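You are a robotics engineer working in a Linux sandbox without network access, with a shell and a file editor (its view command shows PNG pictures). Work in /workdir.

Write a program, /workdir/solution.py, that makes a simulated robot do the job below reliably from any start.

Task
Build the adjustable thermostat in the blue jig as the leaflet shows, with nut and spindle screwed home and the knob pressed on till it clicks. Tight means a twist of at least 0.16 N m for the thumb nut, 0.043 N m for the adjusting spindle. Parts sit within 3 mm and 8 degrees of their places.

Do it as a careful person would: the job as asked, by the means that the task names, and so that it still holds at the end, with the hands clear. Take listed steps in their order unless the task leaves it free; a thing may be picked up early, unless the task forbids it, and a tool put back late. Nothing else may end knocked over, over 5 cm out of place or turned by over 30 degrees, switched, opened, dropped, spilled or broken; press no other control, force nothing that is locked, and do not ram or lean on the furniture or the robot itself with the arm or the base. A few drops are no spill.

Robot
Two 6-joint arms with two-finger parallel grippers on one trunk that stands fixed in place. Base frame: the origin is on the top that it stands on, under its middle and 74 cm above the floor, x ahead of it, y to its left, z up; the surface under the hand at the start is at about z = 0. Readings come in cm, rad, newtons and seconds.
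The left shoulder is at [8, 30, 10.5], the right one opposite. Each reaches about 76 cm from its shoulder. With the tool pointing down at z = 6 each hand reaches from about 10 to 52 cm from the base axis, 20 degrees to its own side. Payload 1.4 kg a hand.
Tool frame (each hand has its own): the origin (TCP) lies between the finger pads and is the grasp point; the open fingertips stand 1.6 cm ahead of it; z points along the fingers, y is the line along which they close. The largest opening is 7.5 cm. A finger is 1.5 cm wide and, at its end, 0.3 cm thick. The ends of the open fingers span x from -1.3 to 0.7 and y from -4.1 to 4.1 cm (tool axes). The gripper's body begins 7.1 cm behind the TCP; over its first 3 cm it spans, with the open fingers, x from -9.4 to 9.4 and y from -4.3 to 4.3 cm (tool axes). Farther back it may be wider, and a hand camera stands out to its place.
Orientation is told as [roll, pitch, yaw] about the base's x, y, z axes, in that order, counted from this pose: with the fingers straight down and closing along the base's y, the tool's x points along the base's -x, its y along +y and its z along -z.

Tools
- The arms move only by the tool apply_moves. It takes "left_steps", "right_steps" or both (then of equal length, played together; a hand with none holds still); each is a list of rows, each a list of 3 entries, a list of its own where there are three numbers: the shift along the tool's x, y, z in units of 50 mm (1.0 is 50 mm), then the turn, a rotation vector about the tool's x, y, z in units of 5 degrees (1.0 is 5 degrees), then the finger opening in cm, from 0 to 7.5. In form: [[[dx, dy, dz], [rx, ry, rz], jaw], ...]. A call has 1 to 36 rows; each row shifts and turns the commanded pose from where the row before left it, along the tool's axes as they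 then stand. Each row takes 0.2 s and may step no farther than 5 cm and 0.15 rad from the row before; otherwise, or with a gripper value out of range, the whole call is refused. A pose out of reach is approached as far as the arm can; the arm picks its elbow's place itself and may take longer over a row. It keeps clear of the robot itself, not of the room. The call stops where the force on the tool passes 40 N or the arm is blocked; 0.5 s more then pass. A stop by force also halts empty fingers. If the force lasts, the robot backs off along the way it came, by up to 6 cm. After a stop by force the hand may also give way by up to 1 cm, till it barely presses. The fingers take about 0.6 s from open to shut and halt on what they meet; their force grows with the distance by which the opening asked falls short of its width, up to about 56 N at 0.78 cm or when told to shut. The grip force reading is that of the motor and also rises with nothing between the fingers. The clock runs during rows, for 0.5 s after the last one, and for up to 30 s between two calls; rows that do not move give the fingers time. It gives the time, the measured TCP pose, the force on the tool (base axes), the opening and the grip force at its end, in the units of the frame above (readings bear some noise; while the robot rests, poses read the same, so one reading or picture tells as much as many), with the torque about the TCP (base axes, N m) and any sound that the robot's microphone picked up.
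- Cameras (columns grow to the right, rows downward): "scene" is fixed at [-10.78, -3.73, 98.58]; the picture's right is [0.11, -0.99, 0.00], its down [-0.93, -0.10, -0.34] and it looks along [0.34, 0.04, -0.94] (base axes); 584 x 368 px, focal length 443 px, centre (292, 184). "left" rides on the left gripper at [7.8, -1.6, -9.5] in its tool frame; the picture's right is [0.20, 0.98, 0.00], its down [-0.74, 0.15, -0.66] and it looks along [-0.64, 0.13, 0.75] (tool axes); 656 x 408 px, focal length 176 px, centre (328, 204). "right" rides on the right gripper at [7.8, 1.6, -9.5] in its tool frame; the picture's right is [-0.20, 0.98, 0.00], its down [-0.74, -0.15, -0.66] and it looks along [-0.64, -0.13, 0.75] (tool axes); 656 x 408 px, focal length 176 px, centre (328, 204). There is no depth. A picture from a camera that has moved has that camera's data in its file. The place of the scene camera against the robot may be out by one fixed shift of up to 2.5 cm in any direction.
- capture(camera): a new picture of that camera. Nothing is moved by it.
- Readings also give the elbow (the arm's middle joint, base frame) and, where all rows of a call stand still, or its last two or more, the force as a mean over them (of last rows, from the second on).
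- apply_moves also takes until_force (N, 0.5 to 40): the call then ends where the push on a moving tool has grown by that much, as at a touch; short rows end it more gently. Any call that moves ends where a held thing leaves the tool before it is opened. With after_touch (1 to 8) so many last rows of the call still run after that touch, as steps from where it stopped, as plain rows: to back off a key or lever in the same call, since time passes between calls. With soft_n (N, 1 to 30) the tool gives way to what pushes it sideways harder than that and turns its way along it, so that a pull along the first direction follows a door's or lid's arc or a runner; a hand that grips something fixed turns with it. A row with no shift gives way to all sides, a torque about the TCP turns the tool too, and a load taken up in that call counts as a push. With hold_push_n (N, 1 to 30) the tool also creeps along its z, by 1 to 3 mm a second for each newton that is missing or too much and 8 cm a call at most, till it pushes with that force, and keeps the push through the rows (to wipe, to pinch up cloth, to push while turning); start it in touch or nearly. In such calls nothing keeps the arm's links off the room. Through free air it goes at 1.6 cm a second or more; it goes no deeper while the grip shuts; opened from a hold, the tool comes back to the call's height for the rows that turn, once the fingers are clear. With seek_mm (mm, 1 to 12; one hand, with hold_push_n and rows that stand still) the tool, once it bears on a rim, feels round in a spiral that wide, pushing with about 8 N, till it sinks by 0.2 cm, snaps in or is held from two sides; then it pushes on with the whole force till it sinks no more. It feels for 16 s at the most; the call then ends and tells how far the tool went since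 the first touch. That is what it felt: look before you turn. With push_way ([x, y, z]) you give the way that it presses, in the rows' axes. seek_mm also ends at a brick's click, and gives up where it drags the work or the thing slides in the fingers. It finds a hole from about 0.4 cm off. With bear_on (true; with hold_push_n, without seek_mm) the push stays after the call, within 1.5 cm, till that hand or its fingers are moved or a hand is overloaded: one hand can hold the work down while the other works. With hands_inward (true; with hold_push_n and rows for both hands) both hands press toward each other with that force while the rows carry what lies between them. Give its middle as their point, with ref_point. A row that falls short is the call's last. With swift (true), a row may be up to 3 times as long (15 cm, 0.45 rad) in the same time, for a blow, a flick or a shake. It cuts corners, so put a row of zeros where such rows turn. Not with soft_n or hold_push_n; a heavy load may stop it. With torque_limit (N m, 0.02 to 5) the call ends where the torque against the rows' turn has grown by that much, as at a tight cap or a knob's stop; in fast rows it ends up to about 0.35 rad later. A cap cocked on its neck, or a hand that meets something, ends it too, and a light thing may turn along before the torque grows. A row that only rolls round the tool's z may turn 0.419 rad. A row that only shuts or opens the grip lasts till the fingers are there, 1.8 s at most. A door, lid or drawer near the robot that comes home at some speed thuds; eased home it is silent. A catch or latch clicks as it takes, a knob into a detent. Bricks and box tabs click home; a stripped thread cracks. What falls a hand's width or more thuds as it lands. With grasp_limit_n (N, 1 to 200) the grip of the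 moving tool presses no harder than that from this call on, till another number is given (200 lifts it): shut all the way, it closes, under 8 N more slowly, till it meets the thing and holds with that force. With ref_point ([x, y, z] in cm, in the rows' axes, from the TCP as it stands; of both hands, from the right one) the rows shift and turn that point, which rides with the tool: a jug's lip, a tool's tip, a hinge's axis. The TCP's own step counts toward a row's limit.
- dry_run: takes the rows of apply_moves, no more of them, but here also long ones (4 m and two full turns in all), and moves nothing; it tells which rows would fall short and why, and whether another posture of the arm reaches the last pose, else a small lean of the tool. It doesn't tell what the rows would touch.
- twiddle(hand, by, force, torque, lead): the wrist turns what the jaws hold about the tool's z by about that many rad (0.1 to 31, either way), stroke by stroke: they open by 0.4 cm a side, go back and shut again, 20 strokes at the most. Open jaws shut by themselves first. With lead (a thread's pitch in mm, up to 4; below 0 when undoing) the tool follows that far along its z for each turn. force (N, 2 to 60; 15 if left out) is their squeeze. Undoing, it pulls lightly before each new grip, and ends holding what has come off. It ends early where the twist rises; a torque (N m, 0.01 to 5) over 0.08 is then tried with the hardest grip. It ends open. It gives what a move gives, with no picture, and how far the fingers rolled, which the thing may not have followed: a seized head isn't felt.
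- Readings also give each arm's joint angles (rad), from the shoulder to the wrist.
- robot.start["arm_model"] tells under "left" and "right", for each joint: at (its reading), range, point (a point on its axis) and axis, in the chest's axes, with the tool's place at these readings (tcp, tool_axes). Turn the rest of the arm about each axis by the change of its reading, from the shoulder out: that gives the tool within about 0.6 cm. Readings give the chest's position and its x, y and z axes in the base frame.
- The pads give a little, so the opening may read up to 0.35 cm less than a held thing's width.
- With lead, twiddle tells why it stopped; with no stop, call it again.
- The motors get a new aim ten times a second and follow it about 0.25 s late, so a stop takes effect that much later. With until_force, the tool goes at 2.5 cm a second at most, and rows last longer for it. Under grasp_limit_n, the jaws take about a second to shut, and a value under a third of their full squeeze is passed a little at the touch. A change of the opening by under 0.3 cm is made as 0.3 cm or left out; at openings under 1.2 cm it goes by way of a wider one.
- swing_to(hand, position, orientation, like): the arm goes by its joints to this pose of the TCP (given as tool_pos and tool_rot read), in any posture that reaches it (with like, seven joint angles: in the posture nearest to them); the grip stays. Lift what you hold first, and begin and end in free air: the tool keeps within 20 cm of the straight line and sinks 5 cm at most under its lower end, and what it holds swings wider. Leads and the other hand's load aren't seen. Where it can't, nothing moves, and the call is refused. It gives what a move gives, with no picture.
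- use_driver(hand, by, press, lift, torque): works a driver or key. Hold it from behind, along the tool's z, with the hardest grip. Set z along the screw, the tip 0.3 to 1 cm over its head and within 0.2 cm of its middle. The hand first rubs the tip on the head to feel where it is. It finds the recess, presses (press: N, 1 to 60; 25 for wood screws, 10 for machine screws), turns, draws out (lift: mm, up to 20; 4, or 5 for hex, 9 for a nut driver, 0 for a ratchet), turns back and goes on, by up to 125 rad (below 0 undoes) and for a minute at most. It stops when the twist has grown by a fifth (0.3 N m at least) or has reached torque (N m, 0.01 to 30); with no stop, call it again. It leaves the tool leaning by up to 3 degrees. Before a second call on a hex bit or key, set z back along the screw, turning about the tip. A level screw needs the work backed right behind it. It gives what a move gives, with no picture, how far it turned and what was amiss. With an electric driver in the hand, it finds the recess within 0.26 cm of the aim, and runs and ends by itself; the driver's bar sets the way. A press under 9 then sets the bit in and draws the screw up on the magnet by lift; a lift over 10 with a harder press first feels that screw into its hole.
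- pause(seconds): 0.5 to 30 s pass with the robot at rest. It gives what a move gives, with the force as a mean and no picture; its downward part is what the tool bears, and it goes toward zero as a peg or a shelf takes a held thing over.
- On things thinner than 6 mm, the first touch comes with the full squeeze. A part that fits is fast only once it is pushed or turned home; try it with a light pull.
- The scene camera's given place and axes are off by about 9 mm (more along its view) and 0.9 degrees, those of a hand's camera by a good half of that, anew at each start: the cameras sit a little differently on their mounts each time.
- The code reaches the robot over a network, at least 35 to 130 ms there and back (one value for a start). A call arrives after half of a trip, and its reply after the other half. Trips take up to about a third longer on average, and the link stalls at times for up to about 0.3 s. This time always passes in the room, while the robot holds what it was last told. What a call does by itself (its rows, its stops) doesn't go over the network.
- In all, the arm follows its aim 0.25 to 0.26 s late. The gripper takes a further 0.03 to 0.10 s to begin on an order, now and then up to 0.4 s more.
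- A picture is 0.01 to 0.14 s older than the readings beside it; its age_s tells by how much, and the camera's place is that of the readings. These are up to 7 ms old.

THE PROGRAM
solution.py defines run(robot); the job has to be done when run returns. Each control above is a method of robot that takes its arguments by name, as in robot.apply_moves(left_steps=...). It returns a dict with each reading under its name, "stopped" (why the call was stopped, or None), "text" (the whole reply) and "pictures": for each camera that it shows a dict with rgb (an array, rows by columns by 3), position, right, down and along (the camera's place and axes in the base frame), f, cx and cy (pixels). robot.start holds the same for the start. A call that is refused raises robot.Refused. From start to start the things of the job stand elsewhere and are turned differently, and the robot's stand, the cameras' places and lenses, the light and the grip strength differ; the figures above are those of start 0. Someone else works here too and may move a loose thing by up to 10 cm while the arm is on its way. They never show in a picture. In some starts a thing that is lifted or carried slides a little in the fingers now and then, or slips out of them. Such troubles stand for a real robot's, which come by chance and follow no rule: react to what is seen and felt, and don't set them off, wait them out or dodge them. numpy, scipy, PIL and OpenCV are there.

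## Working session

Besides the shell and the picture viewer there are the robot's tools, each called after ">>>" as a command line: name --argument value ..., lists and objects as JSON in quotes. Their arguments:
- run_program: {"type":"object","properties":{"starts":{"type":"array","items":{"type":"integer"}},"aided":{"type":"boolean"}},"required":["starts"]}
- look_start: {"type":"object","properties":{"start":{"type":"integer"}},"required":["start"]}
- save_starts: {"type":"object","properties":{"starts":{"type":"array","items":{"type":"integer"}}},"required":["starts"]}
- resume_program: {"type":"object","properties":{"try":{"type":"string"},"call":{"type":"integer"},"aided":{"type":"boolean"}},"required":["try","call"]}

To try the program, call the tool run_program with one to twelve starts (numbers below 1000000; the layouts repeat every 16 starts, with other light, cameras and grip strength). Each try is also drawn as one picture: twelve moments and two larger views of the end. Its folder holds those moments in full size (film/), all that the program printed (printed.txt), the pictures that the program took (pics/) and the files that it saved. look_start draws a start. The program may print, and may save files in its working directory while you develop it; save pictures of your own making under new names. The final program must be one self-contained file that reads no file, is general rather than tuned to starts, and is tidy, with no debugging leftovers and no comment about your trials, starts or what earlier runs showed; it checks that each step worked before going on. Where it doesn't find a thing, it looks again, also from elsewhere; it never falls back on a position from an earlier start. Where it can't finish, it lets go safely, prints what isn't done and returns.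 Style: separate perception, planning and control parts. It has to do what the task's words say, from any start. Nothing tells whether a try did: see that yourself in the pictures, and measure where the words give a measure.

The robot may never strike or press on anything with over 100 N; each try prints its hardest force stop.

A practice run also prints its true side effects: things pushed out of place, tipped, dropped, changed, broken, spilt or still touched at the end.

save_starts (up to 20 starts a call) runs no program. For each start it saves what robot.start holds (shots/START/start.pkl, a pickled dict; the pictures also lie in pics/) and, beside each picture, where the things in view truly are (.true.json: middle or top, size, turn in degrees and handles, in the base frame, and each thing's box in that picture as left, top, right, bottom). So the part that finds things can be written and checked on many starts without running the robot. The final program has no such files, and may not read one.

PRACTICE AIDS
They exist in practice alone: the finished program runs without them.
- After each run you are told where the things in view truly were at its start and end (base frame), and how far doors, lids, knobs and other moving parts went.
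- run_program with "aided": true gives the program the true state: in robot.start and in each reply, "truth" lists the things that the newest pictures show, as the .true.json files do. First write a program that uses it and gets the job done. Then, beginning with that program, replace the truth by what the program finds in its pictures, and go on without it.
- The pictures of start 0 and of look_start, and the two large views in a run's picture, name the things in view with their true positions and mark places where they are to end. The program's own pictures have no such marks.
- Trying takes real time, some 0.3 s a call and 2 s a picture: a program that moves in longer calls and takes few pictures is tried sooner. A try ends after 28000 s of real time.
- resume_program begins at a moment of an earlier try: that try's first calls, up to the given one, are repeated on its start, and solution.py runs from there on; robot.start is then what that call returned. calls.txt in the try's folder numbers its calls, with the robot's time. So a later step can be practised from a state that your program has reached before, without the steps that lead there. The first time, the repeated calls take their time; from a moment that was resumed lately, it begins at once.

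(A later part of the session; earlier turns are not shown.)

```bash
cd /workdir && cat src/d_find.py | sed -n 1,360p
```

```text
from c_fit import *
# =============================================================================
# Perception: finding things on the table
# =============================================================================

CELL = 0.5
CELLS = np.stack(np.meshgrid(np.arange(-6, 70, CELL), np.arange(-76, 76, CELL), indexing="ij"), -1)
SQUARE_ON = -np.pi / 2       # the yaw of something that faces the robot
FAR_EDGE = 54.0              # nothing farther ahead can be picked up


def at_level(places, level):
    return np.concatenate([places, np.broadcast_to(level, places.shape[:-1])[..., None]], -1)


def box_sum(layer, size):
    """For each cell, the sum over a box of this size around it."""
    cells = tuple(int(s / CELL) // 2 * 2 + 1 for s in size)
    return cv2.boxFilter(layer.astype(np.float32), -1, cells, normalize=False, borderType=cv2.BORDER_CONSTANT)


def distances_to(mask):
    return cv2.distanceTransform((~mask).astype(np.uint8), cv2.DIST_L2, 5) * CELL


def grown(mask, by):
    return distances_to(mask) <= by


def around(point, radius):
    return np.linalg.norm(CELLS - point[:2], axis=-1) < radius


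def at_cells(layer, points):
    """What the layer holds in the cells that these points lie over."""
    cells = np.clip(np.rint((points[..., :2] - CELLS[0, 0]) / CELL).astype(int), 0, np.array(layer.shape) - 1)
    return layer[cells[..., 0], cells[..., 1]]


def footprint(things):
    """The cells that the things stand on."""
    points, mask = at_level(CELLS, 0.1).reshape(-1, 3), np.zeros(CELLS.shape[:2], bool)
    for thing in things:
        mask |= thing.shape.distance(carry(inverse(thing.world), points), 0.1).reshape(mask.shape) < 0.1
    return mask


class Still(View):
    """A frozen view, made ready for searching; `scenery` is what is known to stand on the table."""
    COARSE = 4

    def __init__(self, view, scenery=()):
        self.__dict__.update(view.__dict__, tints=tint_maps(view.rgb, True))
        pixels = np.stack(np.meshgrid(*(np.arange(0, size, self.COARSE) + 1.5 for size in self.size)), -1)
        rays, kernel = self.rays(pixels.reshape(-1, 2)), np.ones((3, 3), np.uint8)
        robot, known = (np.minimum(first_hits(solids, self.camera.place, rays)[0], 1e3).reshape(pixels.shape[:2])
                        for solids in (self.solids, scenery))
        self.ranges = np.where(cv2.erode(robot, kernel) < 1e3, -1.0, cv2.dilate(known, kernel))
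        backed = cv2.resize(np.uint8(self.ranges < 1e3), self.size, interpolation=cv2.INTER_NEAREST)
        self.tints[..., LIGHT] += self.tints[..., DARK] // 4 * 3 * backed      # on a fixture, any grey stands out
        self.tints[..., BLACK] = cv2.dilate(self.tints[..., BLACK], kernel)
        self.blot_out(())

    def blot_out(self, parts):
        """Hides the parts that have been told, so that they are not mistaken for others."""
        mask = np.zeros(self.size[::-1], np.uint8)
        for part in parts:
            pixels, depth = self.project(carry(part.world, part.shape.edges[::3, :3]))
            if depth.min() > 1:
                cv2.fillConvexPoly(mask, cv2.convexHull(np.int32(np.rint(pixels))), 1)
        self.untold = cv2.dilate(mask, np.ones((3, 3), np.uint8)) == 0

    def sample(self, points, facing=UP):
        """The row and column of points on a surface, and the pixels per cm that each is seen with (0: hidden)."""
        pixels, depth = self.project(points)
        framed = self.holds(pixels) & (depth > 1)
        x, y = np.moveaxis(np.rint(pixels * framed[..., None]).astype(int), -1, 0)
        towards = self.camera.place - points
        distance, height = np.linalg.norm(towards, axis=-1), np.maximum((towards * facing).sum(-1), 0)
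        seen = framed & (distance < self.ranges[y // self.COARSE, x // self.COARSE] + 0.5) & (height > 0.4 * distance)
        return (y, x), seen * np.minimum(self.focal * np.sqrt(height / np.maximum(depth, 1) ** 3), 1.3 * self.focal / distance)


def tints_at(stills, points, tints=slice(None), facing=UP):
    """The tints that the stills show at these points, the sharpest counting most, and where they show any."""
    total, weights = 0, 0
    for still in stills:
        pixel, sharpness = still.sample(points, facing)
        weight = np.minimum(sharpness, 10.0) ** 3
        shown = still.tints[(*pixel, tints)]
        total, weights = total + (shown.T * (weight * still.untold[pixel]).T).T, weights + weight
    return (total.T / np.maximum(255 * weights.T, 1e-6)).T, weights > 0


def covered(stills, level):
    """How sure it is that something other than the table lies in each cell: every still that sees it says so."""
    bare, seen = np.zeros(CELLS.shape[:2]), np.zeros(CELLS.shape[:2], bool)
    for still in stills:
        pixel, sharpness = still.sample(at_level(CELLS, level))
        dark, black, pale = np.moveaxis(still.tints[pixel][..., DARK:] / 255, -1, 0)
        bare = np.maximum(bare, (sharpness > 2) * (dark + black) * (1 - pale))
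        seen |= sharpness > 2
    return seen * (1 - bare), seen


def find_fixtures(stills):
    """Rough poses of the jig, the board and the rack: patches of their colour with bare table around."""
    tints, seen = tints_at(stills, at_level(CELLS, 1.2))
    found = {}
    for name, paint in (("jig", "blue"), ("board", "green"), ("rack", "green")):
        size = np.ptp(SHAPES[name].box, axis=0)[:2]
        colour, table = tints[..., TINT_OF[paint]], tints[..., DARK] + tints[..., BLACK]
        inside = box_sum(colour, size) / (box_sum(seen, size) + 0.15 * size.prod() / CELL ** 2)
        border = box_sum(table, size + 5) - box_sum(table, size)
        score = inside * border / (box_sum(seen, size + 5) - box_sum(seen, size) + 20 / CELL ** 2)
        best = np.unravel_index(score.argmax(), score.shape)
        if score[best] > 0.2:
            found[name] = pose((*CELLS[best], 0), SQUARE_ON)
            tints[(np.abs(CELLS - CELLS[best]) < size[::-1] / 2 + 2).all(-1), TINT_OF[paint]] = 0
    return found


def find_leaflets(stills):
    """The standing leaflets: long straight borders, facing the robot, between the table and a pale sheet."""
    pale, count = np.zeros((2, *CELLS.shape[:2]))
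    for still in stills:
        pixel, sharpness = still.sample(at_level(CELLS, 0.0))
        pale, count = pale + (sharpness > 2) * still.tints[(*pixel, PALE)] / 255, count + (sharpness > 2)
    pale, seen = pale / np.maximum(count, 1), count > 0
    width, leaflets = SHAPES["leaflet"].box[1, 0] * 2, []
    along, across = np.arange(-90, 90, CELL), np.arange(20, 80, CELL)

    def turned(layer, yaw):
        """The layer in the axes of a leaflet with this yaw: rows lead away from the robot."""
        places = carry(pose(rotation=yaw), at_level(np.stack(np.meshgrid(along, across), -1), 0.0))
        return cv2.remap(layer.astype(np.float32), np.float32((places[..., :2] - CELLS[0, 0])[..., ::-1] / CELL), None,
                         cv2.INTER_LINEAR)
    while len(leaflets) < 3:
        best = (0.15,)
        for yaw in SQUARE_ON + np.radians(np.arange(-70, 71, 1.5)):
            sheet, table, known = (box_sum(turned(layer, yaw), (0, 2.5)) / 5 for layer in (pale, seen - pale, seen))
            border = np.roll(sheet, -3, 0) * np.roll(table, 3, 0)
            score = box_sum(1.3 * border - 0.3 * np.roll(known, -3, 0), (width - 1, 0)) * CELL / width
            row, column = np.unravel_index(score.argmax(), score.shape)
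            best = max(best, (score[row, column], yaw, along[column], across[row]))
        if len(best) == 1:
            break
        leaflets.append(Frame(pose(rotation=best[1]) @ pose((*best[2:], 0)), None, SHAPES["leaflet"], "leaflet"))
        pale, seen = (layer * ~grown(footprint(leaflets), 3.0) for layer in (pale, seen))
    return leaflets


def find_strangers(stills, things):
    """The cells in which something stands that is none of the known things."""
    tints = tints_at(stills, at_level(CELLS, 0.6))[0]
    filled = (tints[..., :LIGHT].sum(-1) > 0.4) | ((covered(stills, 0.4)[0] > 0.5) & (tints[..., LIGHT] > 0.4))
    filled &= ~grown(footprint(things), 1.3) & (CELLS[..., 0] < FAR_EDGE)
    return filled & (box_sum(filled, (2.0, 2.0)) * CELL ** 2 > 1.2)


# =============================================================================
# Perception: telling the parts
# =============================================================================

Guess = collections.namedtuple("Guess", "score where level")      # level: it lies squarely on the table or a ledge
BY_SIZE = ("bracket", "bridge", "bimetal", "copper", "brass", "spindle", "spacer", "ring", "nut", "knob", "washer", "tube", "pin")
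CLARITY = {"knob": 0.75, "nut": 0.88}      # the share of their edges that show at best
POSSIBLE, LIKELY, SURE = 0.6, 0.97, 1.12      # scores of guesses
LEVELS = {"jig": (2.19,), "board": (BOARD_TOP, PEG_SEAT), "rack": (RACK_FLOOR, RAIL_TOP)}


def attitudes_of(name, fallen):
    return ["lying" if name == "spindle" else "upright"] + fallen * TUMBLES.get(name, [])


def attitude_of(name, where):
    """The attitude that is nearest to this pose."""
    return max(attitudes_of(name, True), key=lambda attitude: turn(ATTITUDES[attitude])[2] @ where[2, :3])


def heights_under(points, things):
    """How high the table or the things reach at these points, seen from above."""
    eye = np.r_[points[:, :2].mean(0), 1000.0]
    rays = unit(points - eye)
    return np.maximum(eye[2] + rays[:, 2] * first_hits(things, eye, rays)[0], 0.0)


def grounded(shape, where):
    """The pose, shifted up or down till the part touches the table."""
    return pose(-carry(where, shape.edges[:, :3])[:, 2].min() * UP) @ where


def draped(shape, where, things):
    """The pose in which a part that is laid there comes to rest on the table and the things."""
    for freedom in (0.3, 0.2, 0.1, 0.03, 0.0):
        points, middle = carry(where, shape.edges[::2, :3]), carry(where, shape.edges[:, :3].mean(0))
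        rises = np.c_[np.ones(len(points)), np.cross(points - middle, UP)[:, :2]]
        lift, *tilt = linprog([1, 0, 0], -rises, points[:, 2] - heights_under(points, things),
                              bounds=[(None, None)] + 2 * [(-freedom, freedom)]).x
        where = pose(middle + lift * UP, (*tilt, 0)) @ pose(-middle) @ where
    return where


class Stencil:
    """Points on a part at rest over the origin and around it, the way they face, and the part's tints."""
    INNER = 24

    def __init__(self, name, attitude):
        shape, step, random = SHAPES[name], 0.05, np.random.default_rng(0)
        rest = pose(rotation=ATTITUDES[attitude])
        rest = rest if attitude == "upright" else draped(shape, rest, [])
        corners = carry(rest, shape.edges[:, :3])
        low, high = corners.min(0), corners.max(0)
        places = np.stack(np.meshgrid(*(np.arange(low[k] - 1, high[k] + 1, step) for k in (0, 1))), -1)
        eye = np.array([0, 0, 500.0])
        rays = unit(at_level(places, 0.0).reshape(-1, 3) - eye)
        distance, _, piece = first_hits([Frame(rest, None, shape)], eye, rays)
        solid = np.isfinite(distance).reshape(places.shape[:2])
        depth, gap = (cv2.distanceTransform(np.uint8(mask), cv2.DIST_L2, 5).ravel() * step for mask in (solid, ~solid))
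        inner = np.r_[depth.argmax(), random.choice(np.flatnonzero(depth > min(0.1, 0.6 * depth.max())), self.INNER - 1)]
        outer = random.choice(np.flatnonzero((gap > 0.35) & (gap < 0.6)), 20)
        tops = eye + rays[inner] * distance[inner, None]
        origin = np.r_[tops[0, :2], 0.0]
        self.rest, self.probes = pose(-origin) @ rest, 1
        self.points = np.vstack([tops, at_level(places.reshape(-1, 2)[outer], np.median(tops[:, 2]))]) - origin
        self.facing = np.tile(UP, (len(self.points), 1))
        self.tints = np.array([TINT_OF.get(shape.pieces[k].paint, BLACK) for k in piece[np.r_[inner, 20 * [inner[0]]]]])
        if name == "knob":
            self._use_upright_faces(*shape.box[1, 1:], attitude == "lying")

    def _use_upright_faces(self, radius, length, lying):
        """For a glossy round part, whose upper faces shine like the table."""
        count, inner = np.arange(len(self.points)), np.arange(len(self.points))[:, None] < self.INNER
        outward = np.c_[np.cos(2.4 * count), np.sin(2.4 * count), 0 * count]
        if lying:
            points, facing = 0.6 * radius * outward + np.outer(count % 2 * length, UP), np.outer(count % 2 * 2 - 1, UP)
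        else:
            points, facing = radius * outward + np.outer(0.5 + count % 3 / 4, UP), outward
        self.points = np.where(inner, carry(self.rest, points), (radius + 0.6) * outward)
        self.facing, self.probes = np.where(inner, facing @ self.rest[:3, :3].T, unit(outward + UP)), 5

    def contrast(self, stills, poses, stride=1):
        """How much more the part's tints show in it than around it, with the stencil at each of these poses."""
        points, facing = carry_all(poses, self.points[::stride]), self.facing[::stride] @ np.swapaxes(poses[:, :3, :3], 1, 2)
        shown, seen = tints_at(stills, points, self.tints[::stride], facing)
        inner, outer = (((shown * seen)[:, some].sum(1) + guess) / (seen[:, some].sum(1) + 1)
                        for some, guess in ((slice(self.INNER // stride), 0.2), (slice(self.INNER // stride, None), 0.2)))
        return inner - outer


stencil = functools.cache(Stencil)


def resting_places(area, fixtures, shape, props):
    """Points of the area on the table, on the fixtures' ledges, and wherever the props may hold a part up."""
    shifts = CELL * np.array([(0, 0), (0.5, 0), (0, 0.5), (0.5, 0.5)][:4 if shape.radius < 2 else 1])
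    layers = [(area & ~footprint(fixtures), 0.0)]
    for fixture in fixtures:
        for level in LEVELS[fixture.name]:
            ledge = footprint([fixture])
            if level == PEG_SEAT:
                pegs = carry(fixture.world, at_level(np.array(BOARD_PEGS), 0.0))[:, :2]
                ledge &= np.linalg.norm(CELLS[:, :, None] - pegs, axis=-1).min(-1) < 1.4
            layers.append((area & ledge, level))
    heights = heights_under(at_level(CELLS, 0.0).reshape(-1, 3), props).reshape(area.shape)
    for level in np.arange(0.8, heights.max(), 0.8):
        layers.append((area & (heights < level + 0.4) & grown(heights > level - 0.4, shape.radius), level))
    return np.vstack([at_level(CELLS[mask] + shift, level) for mask, level in layers for shift in shifts])


def likely_poses(stills, name, attitude, places, count=20):
    """The poses at which the part's tints show in it and not around it, best first."""
    pattern = stencil(name, attitude)
    probes = slice(pattern.probes)
    shown = tints_at(stills, places[:, None] + pattern.points[probes], pattern.tints[probes], pattern.facing[probes])[0].max(1)
    places = places[np.argsort(-shown)[:min((shown > 0.08).sum(), 2000 * pattern.probes)]]
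    period = 2 * np.pi if attitude == "lying" else np.pi / 12 if name in ROUND else np.pi / 2 if name == "tube" else 2 * np.pi
    yaws = np.arange(0, period - 0.01, np.pi / 12)
    place, yaw = np.indices((len(places), len(yaws))).reshape(2, -1)
    poses = np.array([pose(rotation=angle) for angle in yaws])[yaw]
    poses[:, :3, 3], yaws = places[place], yaws[yaw]
    for stride, keep in ((4, 1500), (1, 500)):
        contrast = pattern.contrast(stills, poses, stride)
        best = np.argsort(-contrast)[:min(keep, (contrast > 0.08).sum())]
        poses, yaws = poses[best], yaws[best]
    found = []
    while len(poses) and len(found) < count:
        found.append(poses[0] @ pattern.rest)
        apart = np.abs(poses[:, :3, 3] - poses[0, :3, 3]) > [0.8, 0.8, 0.1]
        distinct = apart.any(1) | (np.abs(wrap(yaws - yaws[0], period)) > 0.6)
        poses, yaws = poses[distinct], yaws[distinct]
    return found


def appraise(stills, name, attitude, where, others, level, fallen):
    """Fits a part near this pose to the stills that show it best; edges and tints make up the score."""
    belief, pattern = Belief(), stencil(name, attitude)
    on_rails = abs(carry(where, carry(inverse(pattern.rest), np.zeros(3)))[2] - RAIL_TOP) < 0.01
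    sink, lean = (0.25, 0.12) if not level else (0.12, 0.085) if on_rails else (0.02, 0.005)
    part = belief.reset(Frame(where, None, SHAPES[name], name), spread(0.0, 0.0))
    belief.widen(part, spread((0.33, 0.33, sink), (lean, lean, 0.12)), np.eye(3))
    laid, inner = where @ inverse(pattern.rest), slice(pattern.INNER)
    sharpness = np.array([np.minimum(still.sample(carry(laid, pattern.points[inner]), pattern.facing[inner])[1], 12).mean()
                          for still in stills])
    views = [copy.copy(stills[k]) for k in np.argsort(-sharpness)[:4] if sharpness[k] > 0.55 * sharpness.max()]
    if not views:
        return Guess(0.0, where, level)
    for view in views:
        view.camera = belief.reset(Frame(view.camera.world), spread(0.05, 0.003))
    fit = Fit(belief, [(view, [part]) for view in views], others)
    edges = min(fit.match(part) / CLARITY.get(name, 1.0), 1.0) * fit.seen(part) / (fit.seen(part) + 4)
    tints = min(pattern.contrast(stills, (part.world @ inverse(pattern.rest))[None])[0], 0.85)
    found, due = sum(contour.tally_mark(part) for contour in fit.contours) if fallen and name in MARKS else (0, 0)
    return Guess(edges + 0.5 * tints + 0.5 * (found - 0.5 * due) / (due + 12), part.world, level)


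def is_alike(name, first, second):
    """Whether the part looks the same at both poses."""
    step, middle = inverse(first) @ second, SHAPES[name].middle
    turned = tilt_of(step) if name in (*ROUND, "tube") else np.linalg.norm(turn_of(step[:3, :3]))
    return np.linalg.norm(carry(step, middle) - middle) < 0.6 and (turned < 0.4 or turned > 2.7 and name in REVERSIBLE)


def rise_between(shape, first, second):
    """How much higher or lower a part's corners are at one pose than at the other, at most."""
    return np.abs((first - second)[2] @ np.c_[shape.edges[::4, :3], np.ones(len(shape.edges[::4]))].T).max()


def settled(guess, shape, props):
    """The guess, laid flat if it all but lies on the table; else it counts less the more it floats or is sunk in."""
    flat, points = draped(shape, guess.where, []), carry(guess.where, shape.edges[:, :3])
    if rise_between(shape, flat, guess.where) < 0.3:
        return Guess(guess.score - 0.03, flat, True)
    gap = min(points[:, 2].min(), *(prop.shape.distance(carry(inverse(prop.world), points), 1.0).min() for prop in props))
    return guess._replace(score=guess.score - 0.05 - 0.4 * abs(gap))


def guess_part(stills, name, places, others, props):
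    """The distinct poses that a part may have, best first; if there are props, it has fallen among them."""
    guesses, shape = [], SHAPES[name]
    for attitude in attitudes_of(name, bool(props)):
        for rank, where in enumerate(likely_poses(stills, name, attitude, places)):
            if rank > 5 and max(guess.score for guess in guesses) > SURE:
                break
            lodged = draped(shape, where, props) if props else where
            level = rise_between(shape, lodged, where) < 0.15
            for start in (where, lodged)[:2 - level]:
                guess = appraise(stills, name, attitude, start, others, level, bool(props))
                guesses.append(guess if level else settled(guess, shape, props))
    guesses.sort(key=lambda guess: -guess.score)
    return [guess for k, guess in enumerate(guesses) if not any(is_alike(name, guess.where, g.where) for g in guesses[:k])]
```

```bash
cd /workdir && cat harness.py && cat sol_full.py
```

```text
"""Development only: logging, overlays, checkpoints."""
import sys,os,pickle,time,json,glob,traceback
sys.path[:0]=['/workdir/src','/workdir']
import i_job
from i_job import *
np.set_printoptions(precision=2,suppress=True,linewidth=200)
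T0=time.time()
class Proxy:
    def __init__(s,robot,calls=0): s.__dict__.update(robot=robot,calls=calls,start=robot.start,Refused=robot.Refused,truth={},last=robot.start); s.note(robot.start)
    def note(s,r):
        tr=r.get('truth') or []
        if isinstance(tr,dict): tr=tr.get('things',[])
        s.now=tr
        for t in tr:
            k=(t['name'],)+(tuple(np.round(t['centre'][:2])) if 'spacer' in t['name'] else ()); s.truth[k]=t
    def __getattr__(s,name):
        f=getattr(s.robot,name)
        def g(**k):
            s.calls+=1; r=f(**k); s.note(r)
            if 'time' in r: s.last=r
            if name not in('capture','dry_run'):
                if r.get('stopped') or any(w in r['text'].lower() for w in ('short','click','crack','thud','sound','hear')):
                    log('TEXT',name,r.get('stopped'),[l for l in r['text'].split('\n') if l and not l.startswith(('left_','right_','chest','time'))],[k for k in r if k not in s.start and k!='truth'])
            return r
        return g
ROBOT=[None]; LOG=[None]
def log(*a,loud=False):
    if LOG[0] is None: LOG[0]=open('log.txt','w')
    r=ROBOT[0]; line=f"[{r.calls if r else 0} {time.time()-T0:.0f}s] "+' '.join(f'{x:.2f}' if isinstance(x,float) else str(x) for x in a)
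    print(line,file=LOG[0],flush=True)
    if loud: print(line)
SH={**{k:v for k,v in SHAPES.items()},'f0':FINGERS[0],'f1':FINGERS[1]}; SHID={id(v):k for k,v in SH.items()}
class P(pickle.Pickler):
    def persistent_id(s,o):
        if isinstance(o,Proxy): return 'robot'
        if isinstance(o,Shape): return SHID.get(id(o))
class U(pickle.Unpickler):
    def persistent_load(s,k): return ROBOT[0] if k=='robot' else SH[k]
def save(name,o):
    with open(name,'wb') as f: P(f).dump(o)
def load(name):
    with open(name,'rb') as f: return U(f).load()
def overlay(c,focus=None,s=3,half=(75,60),dots=True):
    cs=c if isinstance(c,list) else [c]
    v=cs[0].view; im=cv2.resize(v.rgb[:,:,::-1].astype('u1'),None,fx=s,fy=s,interpolation=cv2.INTER_CUBIC)
    for c in cs if dots else []:
      for p,o,k,cl,u in zip(c.pixels,c.offsets,c.contrast,c.clear,c.usable):
        if not u: continue
        col=(0,255,0) if (abs(o)<.8 and k>9) else (0,0,255)
        if not cl: col=(255,255,0) if col[1] else (255,0,255)
        cv2.circle(im,tuple(int(x) for x in ((p+.5)*s*16-8)),9,col,-1,cv2.LINE_AA,4)
    if focus is not None:
        x,y=np.clip(v.project(focus)[0],half,v.size-half).astype(int); im=im[(y-half[1])*s:(y+half[1])*s,(x-half[0])*s:(x+half[0])*s]
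    return np.ascontiguousarray(im[::-1,::-1])
FOCUS=[None]; N=[0]
def safely(hook,*a,**k):
    try: hook(*a,**k)
    except Exception: log('HOOKERROR',traceback.format_exc()[-300:])
def wrap_method(cls,name,after=None,before=None):
    f=getattr(cls,name)
    def g(self,*a,**k):
        if before: safely(before,self,*a,**k)
        t=time.time(); r=f(self,*a,**k)
        if after: safely(after,self,r,time.time()-t,*a,**k)
        return r
    setattr(cls,name,g)
def sig(b,f): return np.sqrt(np.diag(b.of(f)))*[10,10,10,1e3,1e3,1e3]
MM=np.array([10,10,10,1e3,1e3,1e3])
def V(t): return '['+' '.join(f'{x:.1f}' for x in t[:3])+'|'+' '.join(f'{x:.0f}' for x in t[3:])+']'
def after_fit(s,fit,dt,views,*a,**k):
    N[0]+=1; p=FOCUS[0] if FOCUS[0] in s.parts else None; os.makedirs('dbg',exist_ok=True)
    ims=[overlay(cs,p.middle,4) if p else overlay(cs,None,2) for v in views for cs in [[c for c in fit.contours if c.view is v]]]
    im=np.hstack(ims); cv2.putText(im,f'{N[0]} {p.name if p else ""}',(4,16),0,.6,(0,255,255),1); cv2.imwrite(f'dbg/{N[0]:04d}.jpg',im,[1,88])
    txt=' '.join(f'{b.name[:5]}={fit.match(b,faint=b is p):.2f}/{fit.seen(b,faint=b is p):.0f}' for b in ([p,s.fixtures['jig']] if p else list(s.fixtures.values())) if fit.seen(b,faint=True))
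    hands=' '.join(a.side[0]+V(fit.moved[a.hand]*MM) for a in s.rig.arms if a.hand in fit.moved)
    if p and p in [a.load for a in s.rig.arms]: txt+=' '+truth_miss(p,s)
    log(f'  look{N[0]}',txt,hands,*(['part',V(twist_between(CFG['was'],p.local)*MM),'sig',V(sig(s.belief,p))] if p else []))
    JOB[0] and watch_stack(JOB[0])
JOB=[None]; LASTT={}
def watch_stack(job):
    for p in job.stack:
        if p.name=='spacer': continue
        for t in ROBOT[0].now:
            if NAMES.get(t['name'])==p.name:
                now=np.r_[t['centre'],0 if p.name in ROUND else t['yaw'],t['tilt']]; old=LASTT.setdefault(p.name,now)
                if (np.abs(now-old)>[.15,.15,.15,1.5,1.5]).any(): log('MOVED',p.name,old,'->',now); LASTT[p.name]=now
def before_fit(s,views,*a,**k):
    once=CFG.pop('once',None); CFG['was']=FOCUS[0] and FOCUS[0].local
    if CFG.get('keep') or once:
        os.makedirs('dbg',exist_ok=True)
        for v in views: v.__dict__.pop('tints',None); v.__dict__.pop('ridges',None)
        save(f'dbg/{N[0]+1:04d}{once or ""}.pkl',(s,views,FOCUS[0]))
CFG={}
def instrument():
    wrap_method(Scene,'fit',after_fit,before_fit)
    wrap_method(Scene,'fit_fingers',lambda s,r,dt,arm:log('fingers',arm.side,arm.gap,r,arm.camera.local[:3,3],sig(s.belief,arm.camera).round(1)))
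    st={}
    wrap_method(Arm,'settle',lambda s,r,dt,frame,goal,tol,*a:log('  settle',r,ROBOT[0].calls-st['n'],V(st['m']),'->',V(miss_of(frame,goal)*MM)),lambda s,frame,goal,*a:st.update(n=ROBOT[0].calls,m=miss_of(frame,goal)*MM))
    wrap_method(Arm,'shut',lambda s,r,dt,f:log('shut',s.gap,ROBOT[0].last[s.side+'_grasp_force']))
    wrap_method(Planner,'route',lambda s,r,dt,arm,goal,*a,**k:log('route',arm.side,len(r or ''),f'{dt:.1f}s',arm.hand_pose(goal)[:3,3].round(1)))
    wrap_method(Planner,'viewpoint',lambda s,r,dt,arm,target,*a,**k:log('viewpoint',arm.side,f'{dt:.1f}s',target.mean(0),None if r is None else (arm.hand_pose(r[-1])@arm.camera.local)[:3,3]-target.mean(0)))
    def tr(s,r,dt,part,*a,**k):
        r,direct=r; start=part.world
        log('transfer',part.name,start[:3,3],f'{dt:.1f}s',st.pop('asked',0),st.pop('no',0),*([None] if r is None else ['direct' if direct else f'RELAY {r.goal[:3,3]} tilt {np.degrees(tilt_of(r.goal)):.0f}',r.merit,r.arm.side,'contact',carry(r.hold,[0,0,TIP]),'toolz',(start@r.hold)[:3,2],'toolx',(start@r.hold)[:3,0],(r.goal@r.hold)[:3,0]]))
    wrap_method(Planner,'move_for',tr)
    wrap_method(Arm,'objection',lambda s,r,dt,p:r and len(p)!=12 and log('objection',len(p),r[:230]))
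    def pl(s,r,dt,step,**k):
        if not CFG.get('pulses'): return
        I=lambda v:' '.join(f'{x*1e3:5.1f}' for x in v); l=ROBOT[0].last
        log('      pulse',I(step),'|',I(s.q-st['q']),'| dz',I(s.dead_zone[(step>0).astype(int),np.arange(6)]/DEAD_ZONE/1e3),l[s.side+'_ft_force'])
    wrap_method(Arm,'_pulse',pl,lambda s,step:st.update(q=s.q.copy()))
    wrap_method(Job,'pick',lambda s,r,dt,part,way:log('PICKED',part.name,way.arm.side,way.arm.gap,near_truth(part)),lambda s,part,*a,**k:FOCUS.__setitem__(0,part))
    def rl(s,r,dt,part,views,fit,*a):
        if r is not fit: log('RELOCATE',part.name,len(views),f'{fit.match(part,faint=True):.2f} -> {r.match(part,faint=True):.2f}/{r.seen(part,faint=True)}',V(twist_between(st['rl'],part.local)*MM),truth_miss(part,s))
    wrap_method(Scene,'relocate',rl,lambda s,part,*a:st.update(rl=part.local))
    def me(s,fit,dt,part,where,views):
        FOCUS[0]=part; st['me']=f'{fit.match(part,faint=True):.2f}/{fit.seen(part,faint=True)}x{len(views)}'; st['mv']=views
        cv2.imwrite(f'dbg/{N[0]:04d}m.jpg',np.hstack([overlay(c,part.middle,4,(50,50)) for c in fit.contours]),[1,88])
    wrap_method(Scene,'measure',me)
    def ex(s,r,dt,part,*a):
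        step=next(x for x in STEPS[len(s.stack)::-1] if x.name==part.name)
        log('EXAMINE',part.name,st['me'],f'{r:.2f}',V(twist_between(s.on_guide(step,step.seat),part.world)*MM),f'tilt {np.degrees(tilt_of(inverse(s.foot)@part.world)):.1f}',near_truth(part))
        for v in st['mv']: v.__dict__.pop('tints',None); v.__dict__.pop('ridges',None)
        save(f'dbg/{N[0]:04d}exam.pkl',(s.scene,st['mv'],part))
    wrap_method(Job,'examine',ex)
    wrap_method(Job,'lower',lambda s,r,dt,arm,step,*a:log('LOWER',step.name,r,f'{s.height_of(arm.load)-step.release:.2f}'))
    wrap_method(Planner,'way_out',lambda s,r,dt,arm:log('WAYOUT',arm.side,r is not None,arm.hand.place))
    def idn(s,r,dt,stills,name,*a):
        if a[2]: keep_stills(f'fallen_{ROBOT[0].calls}_{name}.pkl',s,stills,name,a[0],r[0])
        log('IDENT',name,len(stills),f'{dt:.1f}s',[f'{g.score:.2f}' for g in st['g'][:3]],len(r[1]),*([r[0].place,f'{np.degrees(yaw_of(r[0].world)):.0f}/{np.degrees(tilt_of(r[0].world)):.0f}',near_truth(r[0],True)] if r[0] else [None]))
    wrap_method(Scene,'identify',idn)
    import g_scene; gp=g_scene.guess_part
    def gp2(*a): st['g']=gp(*a); return st['g']
    g_scene.guess_part=gp2
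    def fs(s,r,dt,views,*a):
        log('SCENERY',r,f'{dt:.1f}s',{n:f.place[:2] for n,f in s.fixtures.items()},[(l.place[:2],int(np.degrees(yaw_of(l.world)))) for l in s.leaflets])
    wrap_method(Scene,'find_scenery',fs,lambda s,views,*a:save('scenery.pkl',(s,views)))
    def ns(s,r,dt,stills):
        out=[]
        for x in stills:
            x=copy.copy(x); x.__dict__.pop('tints'); x.__dict__.pop('untold'); out.append(x)
        save('stills.pkl',(s,out,ROBOT[0].truth))
    wrap_method(Scene,'note_strangers',ns)
    wrap_method(Job,'fit_part',None,lambda s,step:JOB.__setitem__(0,s))
    wrap_method(Job,'wind',lambda s,r,dt,arm,th,c,idle,stride:log('WIND',r,stride,f'h {s.height_of(s.stack[-1]):.2f}',st.pop('tw'),near_truth(s.stack[-1])),lambda *a:st.update(tw=[]))
    wrap_method(Arm,'trace',lambda s,r,dt,c:st.get('tw',[]).append(r))
    wrap_method(Arm,'push',lambda s,r,dt,p,f,q:log('PUSH',f,ROBOT[0].last[s.side+'_ft_force'],s.load.place,near_truth(s.load)))
    def co(s,r,dt,step):
        log('DONE',step.name,near_truth(s.stack[-1]),near_truth(s.stack[0])); checkpoint(s,len(s.stack))
    wrap_method(Job,'carry_out',co)
    wrap_method(Job,'take_stock',lambda s,r,dt:checkpoint(s,0))
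    def fh(s):
        if sys.exc_info()[1] and sys.exc_info()[1] is not st.get('exc'):
            st['exc']=sys.exc_info()[1]; log('RECOVER',sys.exc_info()[1],near_truth(FOCUS[0]) if FOCUS[0] else ''); checkpoint(s,f'r{ROBOT[0].calls}')
    wrap_method(Job,'free_hands',None,fh)
    wrap_method(Job,'check_load',None,lambda *a:CFG.update(once='load'))
    def al(arm,hand):
        r=al0(arm,hand); q=arm.posture(hand)[0]
        if JOB[0]: print(f'{JOB[0].planner._arm_room(arm,q[None],[PARKED])[0]:.2f}',int(r),*q.round(3),file=open('allowed.txt','a'))
        return r
    al0=Planner._is_allowed; Planner._is_allowed=staticmethod(al)
    wrap_method(Arm,'may_take',lambda s,r,dt,q:st.update(asked=st.get('asked',0)+1,no=st.get('no',0)+(not r)))
def keep_stills(path,s,stills,name,area,part):
    out=[]
    for x in stills:
        x=copy.copy(x); x.__dict__.pop('tints'); x.__dict__.pop('untold'); out.append(x)
    save(path,(s,out,ROBOT[0].truth,name,area,part))
def truth_miss(part,scene):
    ts=[t for t in ROBOT[0].now if NAMES.get(t['name'])==part.name]
    if not ts: return ''
    t=min(ts,key=lambda t:np.linalg.norm(part.middle-t['centre'])); d=t['centre']-part.middle
    return 'HELD[%.0f %.0f %.0f|%.0f/%.0f y%.0f]'%(*d*10,t['tilt'],np.degrees(tilt_of(part.world)),0 if part.name in ROUND else wrap(t['yaw']+90-np.degrees(yaw_of(inverse(scene.fixtures['jig'].world)@part.world)),90))
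def near_truth(part,all=False):
    r=ROBOT[0]; ts=[t for t in (r.truth.values() if all else r.now) if NAMES.get(t['name'])==part.name]
    if not ts: return 'unseen'
    t=min(ts,key=lambda t:np.linalg.norm(part.middle-t['centre'])); return f"T{t['centre']} {t['yaw']:.0f}/{t['tilt']:.0f} z{t['foot_top_z']}"
NAMES={'thermostat bracket':'bracket','bimetal strip':'bimetal','ceramic push pin':'pin','ceramic spacer':'spacer','copper contact blade':'copper','brass contact blade':'brass','steel bridge':'bridge','washer':'washer','red stop ring':'ring','thumb nut':'nut','adjusting spindle':'spindle','black knob':'knob','square ceramic tube':'tube'}
def truth_pose(t):
    n=NAMES[t['name']]; c=np.array(t['centre'],float); y=np.radians(t['yaw'])
    if n=='spindle' and t['tilt']>45: return pose([c[0],c[1],.9],y)@pose(rotation=[0,-np.pi/2,0])@pose([0,0,-2.34])
    return pose([c[0],c[1],1.4 if n=='brass' and t['foot_top_z'][0]>.5 else t['foot_top_z'][0]],y)@pose([-SHAPES[n].middle[0],0,0])
def start(robot,**cfg):
    CFG.update(cfg); instrument(); ROBOT[0]=Proxy(robot); return ROBOT[0]
def checkpoint(job,name):
    save(f'ck_{name}.pkl',(job,ROBOT[0].calls,ROBOT[0].truth)); log('CHECKPOINT',name,'call',ROBOT[0].calls)
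def resume(path):
    job,ROBOT[0].__dict__['calls'],ROBOT[0].__dict__['truth']=load(path); return job
def add_truth_parts(job,truth):
    jig=job.scene.fixtures['jig']; p=jig.place
    true=np.array([27.5 if p[0]>25 else 22.5,np.round((p[1]-1)/5)*5+1,0]); fix=jig.world@inverse(pose(true,-np.pi/2))
    for t in truth.values():
        if t['name'] in NAMES:
            part=job.scene.add_part(NAMES[t['name']],fix@truth_pose(t))
    return fix
def tell(r,side):
    log('REPLY',{k.replace(side+'_',''):v for k,v in r.items() if (k.startswith(side) and 'elbow' not in k) or k in('stopped','time','sound')})
    log('TEXT',' / '.join(l for l in r['text'].split('\n') if not l.startswith(('left_','right_','chest','time')))[:900])
def truths(job,*names):
    r=ROBOT[0]; log('TRUTH',[(NAMES[t['name']],t['centre'],t['yaw'],t['tilt'],t['foot_top_z']) for t in r.now if NAMES.get(t['name']) in names])
import sys; sys.path.insert(0,'/workdir')
from harness import *
def run(robot):
    robot=start(robot); job=Job(robot)
    try:
        job.set_up(); job.take_stock()
        for step in STEPS[:NSTEPS]: job.carry_out(step)
        log('SHIFTED',job.shifted(),np.max([np.abs(twist_between(job.seats[p],job.in_jig(p))) for p in job.stack],0),loud=True)
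    except Exception: log(traceback.format_exc()[-600:],loud=True)
    log('END',len(job.stack),[f'{a.backlash*1e3:.1f}' for a in job.rig.arms],loud=True)
    job.withdraw()
    log('FINAL',[(NAMES[t['name']],t['centre'],t['yaw'],t['tilt']) for k,t in robot.truth.items() if t['name'] in NAMES and 'spacer' not in t['name']])
NSTEPS=15
```

```bash
cd /workdir && grep -v "route\|objection\|settle\|look[0-9]" runs/034_start44/log.txt | cut -c1-220 | head -120
```

```text
[6 6s] fingers left 7.50 True [ 7.92 -1.54 -8.94] [0.6 0.3 0.2 2.6 4.4 2.2]
[8 7s] fingers left 4.00 True [ 7.92 -1.56 -8.94] [0.3 0.2 0.2 2.1 2.  1.3]
[10 8s] fingers left 1.30 True [ 7.92 -1.54 -8.93] [0.1 0.2 0.2 1.8 1.1 0.9]
[16 14s] fingers right 7.50 True [ 6.76  1.03 -8.92] [0.7 0.2 0.2 2.2 4.9 1.9]
[18 15s] fingers right 4.00 True [ 6.75  1.06 -8.91] [0.3 0.2 0.2 1.7 2.1 1.1]
[20 16s] fingers right 1.30 True [ 6.75  1.06 -8.91] [0.1 0.1 0.1 1.5 1.3 0.8]
[48 64s] SCENERY True 12.2s {'jig': array([22.65,  5.87]), 'board': array([ 26.64, -14.12]), 'rack': array([27.21, 25.91])} [(array([43.94, -5.83]), -86), (array([ 43.57, -65.62]), -89)]
[50 66s] viewpoint left 2.1s [23.74 16.57  1.  ] [-0.17  9.45 18.58]
[55 72s] viewpoint left 0.8s [37.92 26.    1.  ] [ 3.77  8.63 20.  ]
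[60 78s] viewpoint left 0.8s [14.9  2.   1. ] [-0.22  5.24 21.49]
[65 83s] viewpoint left 0.7s [20.44 32.67  1.  ] [-2.34  5.79 19.52]
[70 88s] viewpoint left 0.7s [ 1.55 13.6   1.  ] [ 9.44 -0.73 19.28]
[75 93s] viewpoint left 1.0s [22.91  5.37  1.  ] [-2.56  7.4  17.16]
[80 100s] viewpoint left 0.8s [48.03 17.53  1.  ] [-9.19  9.33 16.54]
[85 105s] viewpoint left 0.8s [ 0.91 27.06  1.  ] [-6.95  0.12 19.43]
[92 113s] viewpoint left 3.3s [ 1.33 -3.19  1.  ] [ 6.19  3.95 22.18]
[100 123s] viewpoint right 0.7s [ 27.74 -23.43   1.  ] [-3.34  3.65 20.55]
[105 128s] viewpoint right 0.9s [ 22.27 -15.94   1.  ] [ 6.05 -2.88 17.82]
[111 136s] viewpoint right 0.7s [ 39.53 -33.22   1.  ] [ 3.36 -5.61 21.54]
[116 140s] viewpoint right 0.8s [  2.08 -26.08   1.  ] [ 6.2   4.13 21.71]
[122 147s] viewpoint right 0.8s [ 26.67 -14.6    1.  ] [-1.54 -2.93 18.48]
[127 154s] viewpoint right 1.6s [22.78  6.29  1.  ] [-4.35 -0.2  17.54]
[133 165s] viewpoint right 3.0s [  4.07 -34.04   1.  ] [-9.96  7.2  22.61]
[139 174s] viewpoint right 1.2s [ 0.76 -3.35  1.  ] [ 6.59 -3.97 22.98]
[144 181s] viewpoint right 1.3s [ 12.34 -27.97   1.  ] [ 1.51  3.6  22.2 ]
[151 190s] viewpoint left 1.6s [22.78  6.29  1.  ] [-6.78  5.47 17.23]
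[156 198s] viewpoint left 1.3s [ 6.57 27.17  1.  ] [-7.05 -4.68 22.44]
[158 218s] IDENT bracket 20 17.3s ['1.26', '1.03', '0.92'] 0 [14.24 14.07  0.  ] -22/0 T[13.9, 14.2, 2.1] -22/0 z[0.0, 4.2]
[158 233s] IDENT bridge 20 15.1s ['1.27', '1.14', '0.62'] 0 [33.17 28.6   1.36] -87/0 T[32.9, 26.4, 1.8] -87/0 z[1.4, 2.1]
[158 243s] IDENT bimetal 20 10.0s ['1.30', '1.08', '0.89'] 0 [19.59 25.72  1.64] -88/16 T[19.2, 24.1, 1.7] -88/18 z[0.5, 2.9]
[158 248s] IDENT copper 20 4.7s ['1.32', '1.05', '0.81'] 0 [23.34 26.55  1.49] -87/1 T[22.9, 26.5, 1.6] -86/0 z[1.4, 1.8]
[158 257s] IDENT brass 20 8.8s ['1.27', '1.02', '0.61'] 0 [29.58 26.3   1.42] -90/2 T[29.2, 25.8, 1.4] -90/0 z[1.1, 1.6]
[158 269s] IDENT spindle 20 11.7s ['1.27', '0.97', '0.59'] 0 [11.97 -4.73  0.91] 155/90 T[13.9, -5.5, 0.9] 155/90 z[0.0, 1.8]
[158 274s] IDENT spacer 20 4.8s ['1.35', '1.33', '1.28'] 0 [ 31.34 -14.21   1.6 ] 0/0 T[31.3, -13.9, 1.9] -63/0 z[1.6, 2.2]
[158 277s] IDENT spacer 20 3.8s ['1.33', '1.28', '1.09'] 0 [ 20.58 -14.23   2.4 ] 0/0 T[20.5, -14.0, 2.7] -90/0 z[2.4, 3.0]
[158 281s] IDENT spacer 20 3.5s ['1.28', '0.42', '0.37'] 0 [ 24.4 -13.7   1.6] 0/0 T[24.3, -13.5, 1.9] -86/0 z[1.6, 2.2]
[158 285s] IDENT ring 20 4.5s ['1.26', '1.00', '0.12'] 0 [ 25.42 -18.71   2.4 ] -0/0 T[25.3, -18.4, 2.6] -90/0 z[2.4, 2.8]
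[158 288s] IDENT nut 20 3.1s ['1.31', '1.05', '0.87'] 0 [35.44 -2.37  0.01] -0/0 T[35.3, -2.1, 0.6] 121/0 z[0.0, 1.2]
[158 296s] IDENT knob 20 8.0s ['1.40', '0.99', '0.98'] 0 [ 33.5  -25.45   0.  ] 0/0 T[33.5, -25.1, 0.9] -126/0 z[0.0, 1.7]
[158 300s] IDENT washer 20 3.3s ['1.32', '0.98', '0.59'] 0 [25.4  -9.84  2.4 ] 0/0 T[25.3, -9.6, 2.5] -90/0 z[2.4, 2.6]
[158 304s] IDENT tube 20 4.1s ['1.19', '0.55', '0.39'] 0 [40.8  15.22  0.  ] 18/0 T[40.4, 15.5, 1.0] -71/0 z[0.0, 2.1]
[158 307s] IDENT pin 20 2.8s ['1.10', '0.84', '0.81'] 1 [ 5.74 -5.66 -0.  ] 0/0 T[5.6, -5.5, 0.7] -152/0 z[0.0, 1.3]
[163 322s] viewpoint right 0.9s [ 5.75 -6.    1.  ] [-0.75 -8.4  10.39]
[166 330s] IDENT pin 21 2.4s ['0.92', '0.84', '0.81'] 2 None
[168 332s] viewpoint right 1.7s [ 5.72 -5.7   1.  ] [-0.69 -5.63 12.  ]
[173 337s] viewpoint right 1.5s [ 27.15 -41.56   1.  ] [-9.54  5.04 10.95]
[177 347s] IDENT pin 23 2.5s ['0.93', '0.74', '0.72'] 2 None
[177 347s] CHECKPOINT 0 call 177
[313 375s] transfer bracket [14.17 14.17  0.  ] 23.1s 133 3 direct 1.90 left contact [3.42 0.   1.4 ] toolz [-0.  0. -1.] toolx [-0.92  0.38  0.  ] [ 0.01  1.   -0.  ]
[339 400s] shut 1.15 20.30
[345 411s] PICKED bracket left 1.15 T[14.0, 14.3, 4.9] -23/2 z[2.7, 7.1]
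[348 416s] viewpoint right 0.2s [22.74  6.31  2.46] None
[348 416s] viewpoint right 0.1s [22.74  6.31  2.46] None
[350 417s] viewpoint right 1.1s [22.74  6.31  2.46] [-23.07 -14.03  11.35]
[385 460s] LOWER bracket True 0.08
[391 469s] EXAMINE bracket 0.84/706x2 1.35 [0.4 -0.0 -0.1|4 0 7] tilt 0.3 T[22.5, 6.0, 4.0] -90/0 z[1.9, 6.1]
[391 469s] DONE bracket T[22.5, 6.0, 4.0] -90/0 z[1.9, 6.1] T[22.5, 6.0, 4.0] -90/0 z[1.9, 6.1]
[391 469s] CHECKPOINT 1 call 391
[677 522s] transfer bimetal [19.85 26.06  1.74] 43.7s 280 0 direct 1.43 left contact [-0.57  0.   -0.32] toolz [-0.01  0.28 -0.96] toolx [0.01 0.96 0.28] [ 0.  1. -0.]
[692 537s] shut 1.77 16.30
[698 544s] PICKED bimetal left 1.77 T[19.2, 24.2, 4.7] -90/17 z[3.6, 5.9]
[702 550s] viewpoint right 0.8s [22.71  6.98  6.25] None
[702 550s] viewpoint right 0.2s [22.71  6.98  6.25] None
[704 551s] viewpoint right 1.0s [22.71  6.98  6.25] [  5.98 -27.36   8.37]
[745 603s] LOWER bimetal True 0.21
[751 608s] EXAMINE bimetal 0.89/235x2 1.43 [-0.4 0.2 0.2|-0 1 1] tilt 0.1 T[22.5, 6.2, 2.8] -90/0 z[2.4, 3.1]
[751 608s] DONE bimetal T[22.5, 6.2, 2.8] -90/0 z[2.4, 3.1] T[22.5, 6.0, 4.0] -91/0 z[1.9, 6.1]
[751 608s] CHECKPOINT 2 call 751
[759 616s] viewpoint left 0.6s [22.26 10.26  1.  ] [-6.82  9.87 18.37]
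[764 622s] viewpoint left 0.6s [23.1  -0.54  1.  ] [-7.65 -0.73 18.88]
[769 626s] viewpoint left 0.9s [23.46 10.57  1.  ] [ 2.42  5.67 18.03]
[778 637s] viewpoint right 0.7s [22.93  6.22  1.  ] [-9.28  2.11 15.65]
[783 643s] viewpoint right 0.9s [22.93  6.22  1.  ] [-1.71 -3.93 17.58]
[791 656s] viewpoint left 0.6s [22.91  5.79  1.  ] [-5.7   3.48 19.12]
[796 661s] viewpoint left 0.9s [22.91  5.79  1.  ] [-8.48 -1.02 17.4 ]
[798 664s] IDENT pin 7 0.9s ['0.64', '0.39', '0.30'] 1 None
[800 665s] viewpoint left 1.0s [20.75  9.5   1.  ] [-3.61  7.62 10.84]
[808 673s] viewpoint right 0.6s [21.38  9.74  1.  ] [-5.55  1.39 11.86]
[816 683s] viewpoint left 0.6s [21.44  9.69  1.  ] [3.16 7.98 9.85]
[819 688s] IDENT pin 10 0.6s ['0.55', '0.39', '0.29'] 0 None
[824 692s] viewpoint left 0.6s [17.24 58.08  1.  ] [-4.15 -6.37 20.72]
[829 697s] viewpoint left 0.5s [29.74 30.07  1.  ] [-9.76 -2.74 18.01]
[834 702s] viewpoint left 0.9s [17.24 13.57  1.  ] [-10.3    6.17  19.41]
[839 706s] viewpoint left 0.6s [27.5  71.45  1.  ] [ -2.68 -12.02  18.8 ]
[845 713s] viewpoint left 0.5s [45.81 36.16  1.  ] [-7.63 -6.8  20.46]
[850 717s] viewpoint left 0.6s [31.76  3.17  1.  ] [ 4.02 -2.43 22.8 ]
[855 722s] viewpoint left 0.7s [ 5.89 43.08  1.  ] [-3.46 -2.95 21.1 ]
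[860 728s] viewpoint left 1.2s [ 2.18 17.67  1.  ] [-8.14 -8.76 15.4 ]
[872 746s] viewpoint left 9.9s [47.59 49.75  1.  ] None
[880 756s] viewpoint left 9.9s [47.59 49.75  1.  ] None
[888 763s] viewpoint left 7.7s [18.31 -2.48  1.  ] None
[896 770s] viewpoint left 6.8s [18.31 -2.48  1.  ] None
[898 771s] viewpoint left 0.8s [16.41 29.22  1.  ] [ 2.01  4.44 20.32]
[903 776s] viewpoint left 0.5s [41.58 54.47  1.  ] [ 6.85 -4.33 20.01]
[909 784s] viewpoint left 0.8s [-0.78 34.66  1.  ] [ 2.3  11.37 15.29]
[915 792s] viewpoint left 0.7s [49.67 21.02  1.  ] [ 0.03 -4.2  20.59]
[921 800s] viewpoint left 0.5s [50.81 45.5   1.  ] [ 7.5  -7.1  15.37]
[926 804s] viewpoint left 0.7s [11.96 -3.95  1.  ] [ 1.78  8.38 20.28]
[932 813s] viewpoint left 0.9s [22.75  5.41  1.  ] [ 0.05  5.63 18.01]
[936 817s] viewpoint left 0.6s [ 6.37 25.73  1.  ] [-5.67 -8.   21.96]
[943 821s] viewpoint left 1.2s [ 0.83 -2.28  1.  ] [ 9.85 -1.98 23.62]
[951 831s] viewpoint right 0.9s [ 17.24 -54.42   1.  ] [-4.88 10.88 18.28]
[956 836s] viewpoint right 0.6s [ 28.74 -29.43   1.  ] [-8.1   2.06 18.85]
[962 842s] viewpoint right 0.6s [ 12.22 -70.6    1.  ] [-1.18  8.17 18.87]
[967 848s] viewpoint right 0.6s [ 44.63 -37.51   1.  ] [ 0.92 12.8  16.95]
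[973 854s] viewpoint right 0.6s [ 15.4 -21.4   1. ] [-1.18  5.8  21.78]
[978 858s] viewpoint right 0.6s [  5.84 -40.79   1.  ] [ 7.96  5.88 21.29]
[982 861s] viewpoint right 0.5s [ 34.36 -67.9    1.  ] [-0.21  5.87 20.83]
[988 868s] viewpoint right 2.6s [  0.61 -32.59   1.  ] [-6.47 -2.81 18.18]
[995 879s] viewpoint right 0.6s [  1.64 -63.38   1.  ] [-9.08  5.61 15.69]
[1002 890s] viewpoint right 0.8s [22.78  5.32  1.  ] [-3.86 -8.71 17.46]
[1008 899s] viewpoint right 0.7s [ 42.58 -26.04   1.  ] [-4.82  0.06 17.5 ]
[1013 904s] viewpoint right 0.7s [ 39.06 -55.53   1.  ] [-2.63  5.79 17.19]
[1018 908s] viewpoint right 0.5s [ 14.39 -31.11   1.  ] [-2.58 -3.88 20.14]
[1026 919s] viewpoint left 0.6s [22.78  5.32  1.  ] [-8.7  -4.29 16.64]
[1031 924s] viewpoint left 0.9s [ 9.08 26.48  1.  ] [ 4.95  7.64 21.23]
[1035 933s] IDENT pin 32 2.3s ['0.99', '0.95', '0.94'] 3 [ 5.86 -6.08 -0.  ] -0/0 T[4.4, -5.6, 0.2] -85/90 z[-0.1, 0.5]
[1040 939s] viewpoint right 0.6s [ 5.85 -6.15  1.  ] [ 5.52 -0.72 12.04]
[1045 945s] viewpoint right 1.2s [ 6.08 -9.5   1.  ] [ 3.2  -6.84 10.79]
[1052 952s] viewpoint right 1.2s [ 6.5 -7.5  1. ] [ 7.85 -4.04 11.03]
```

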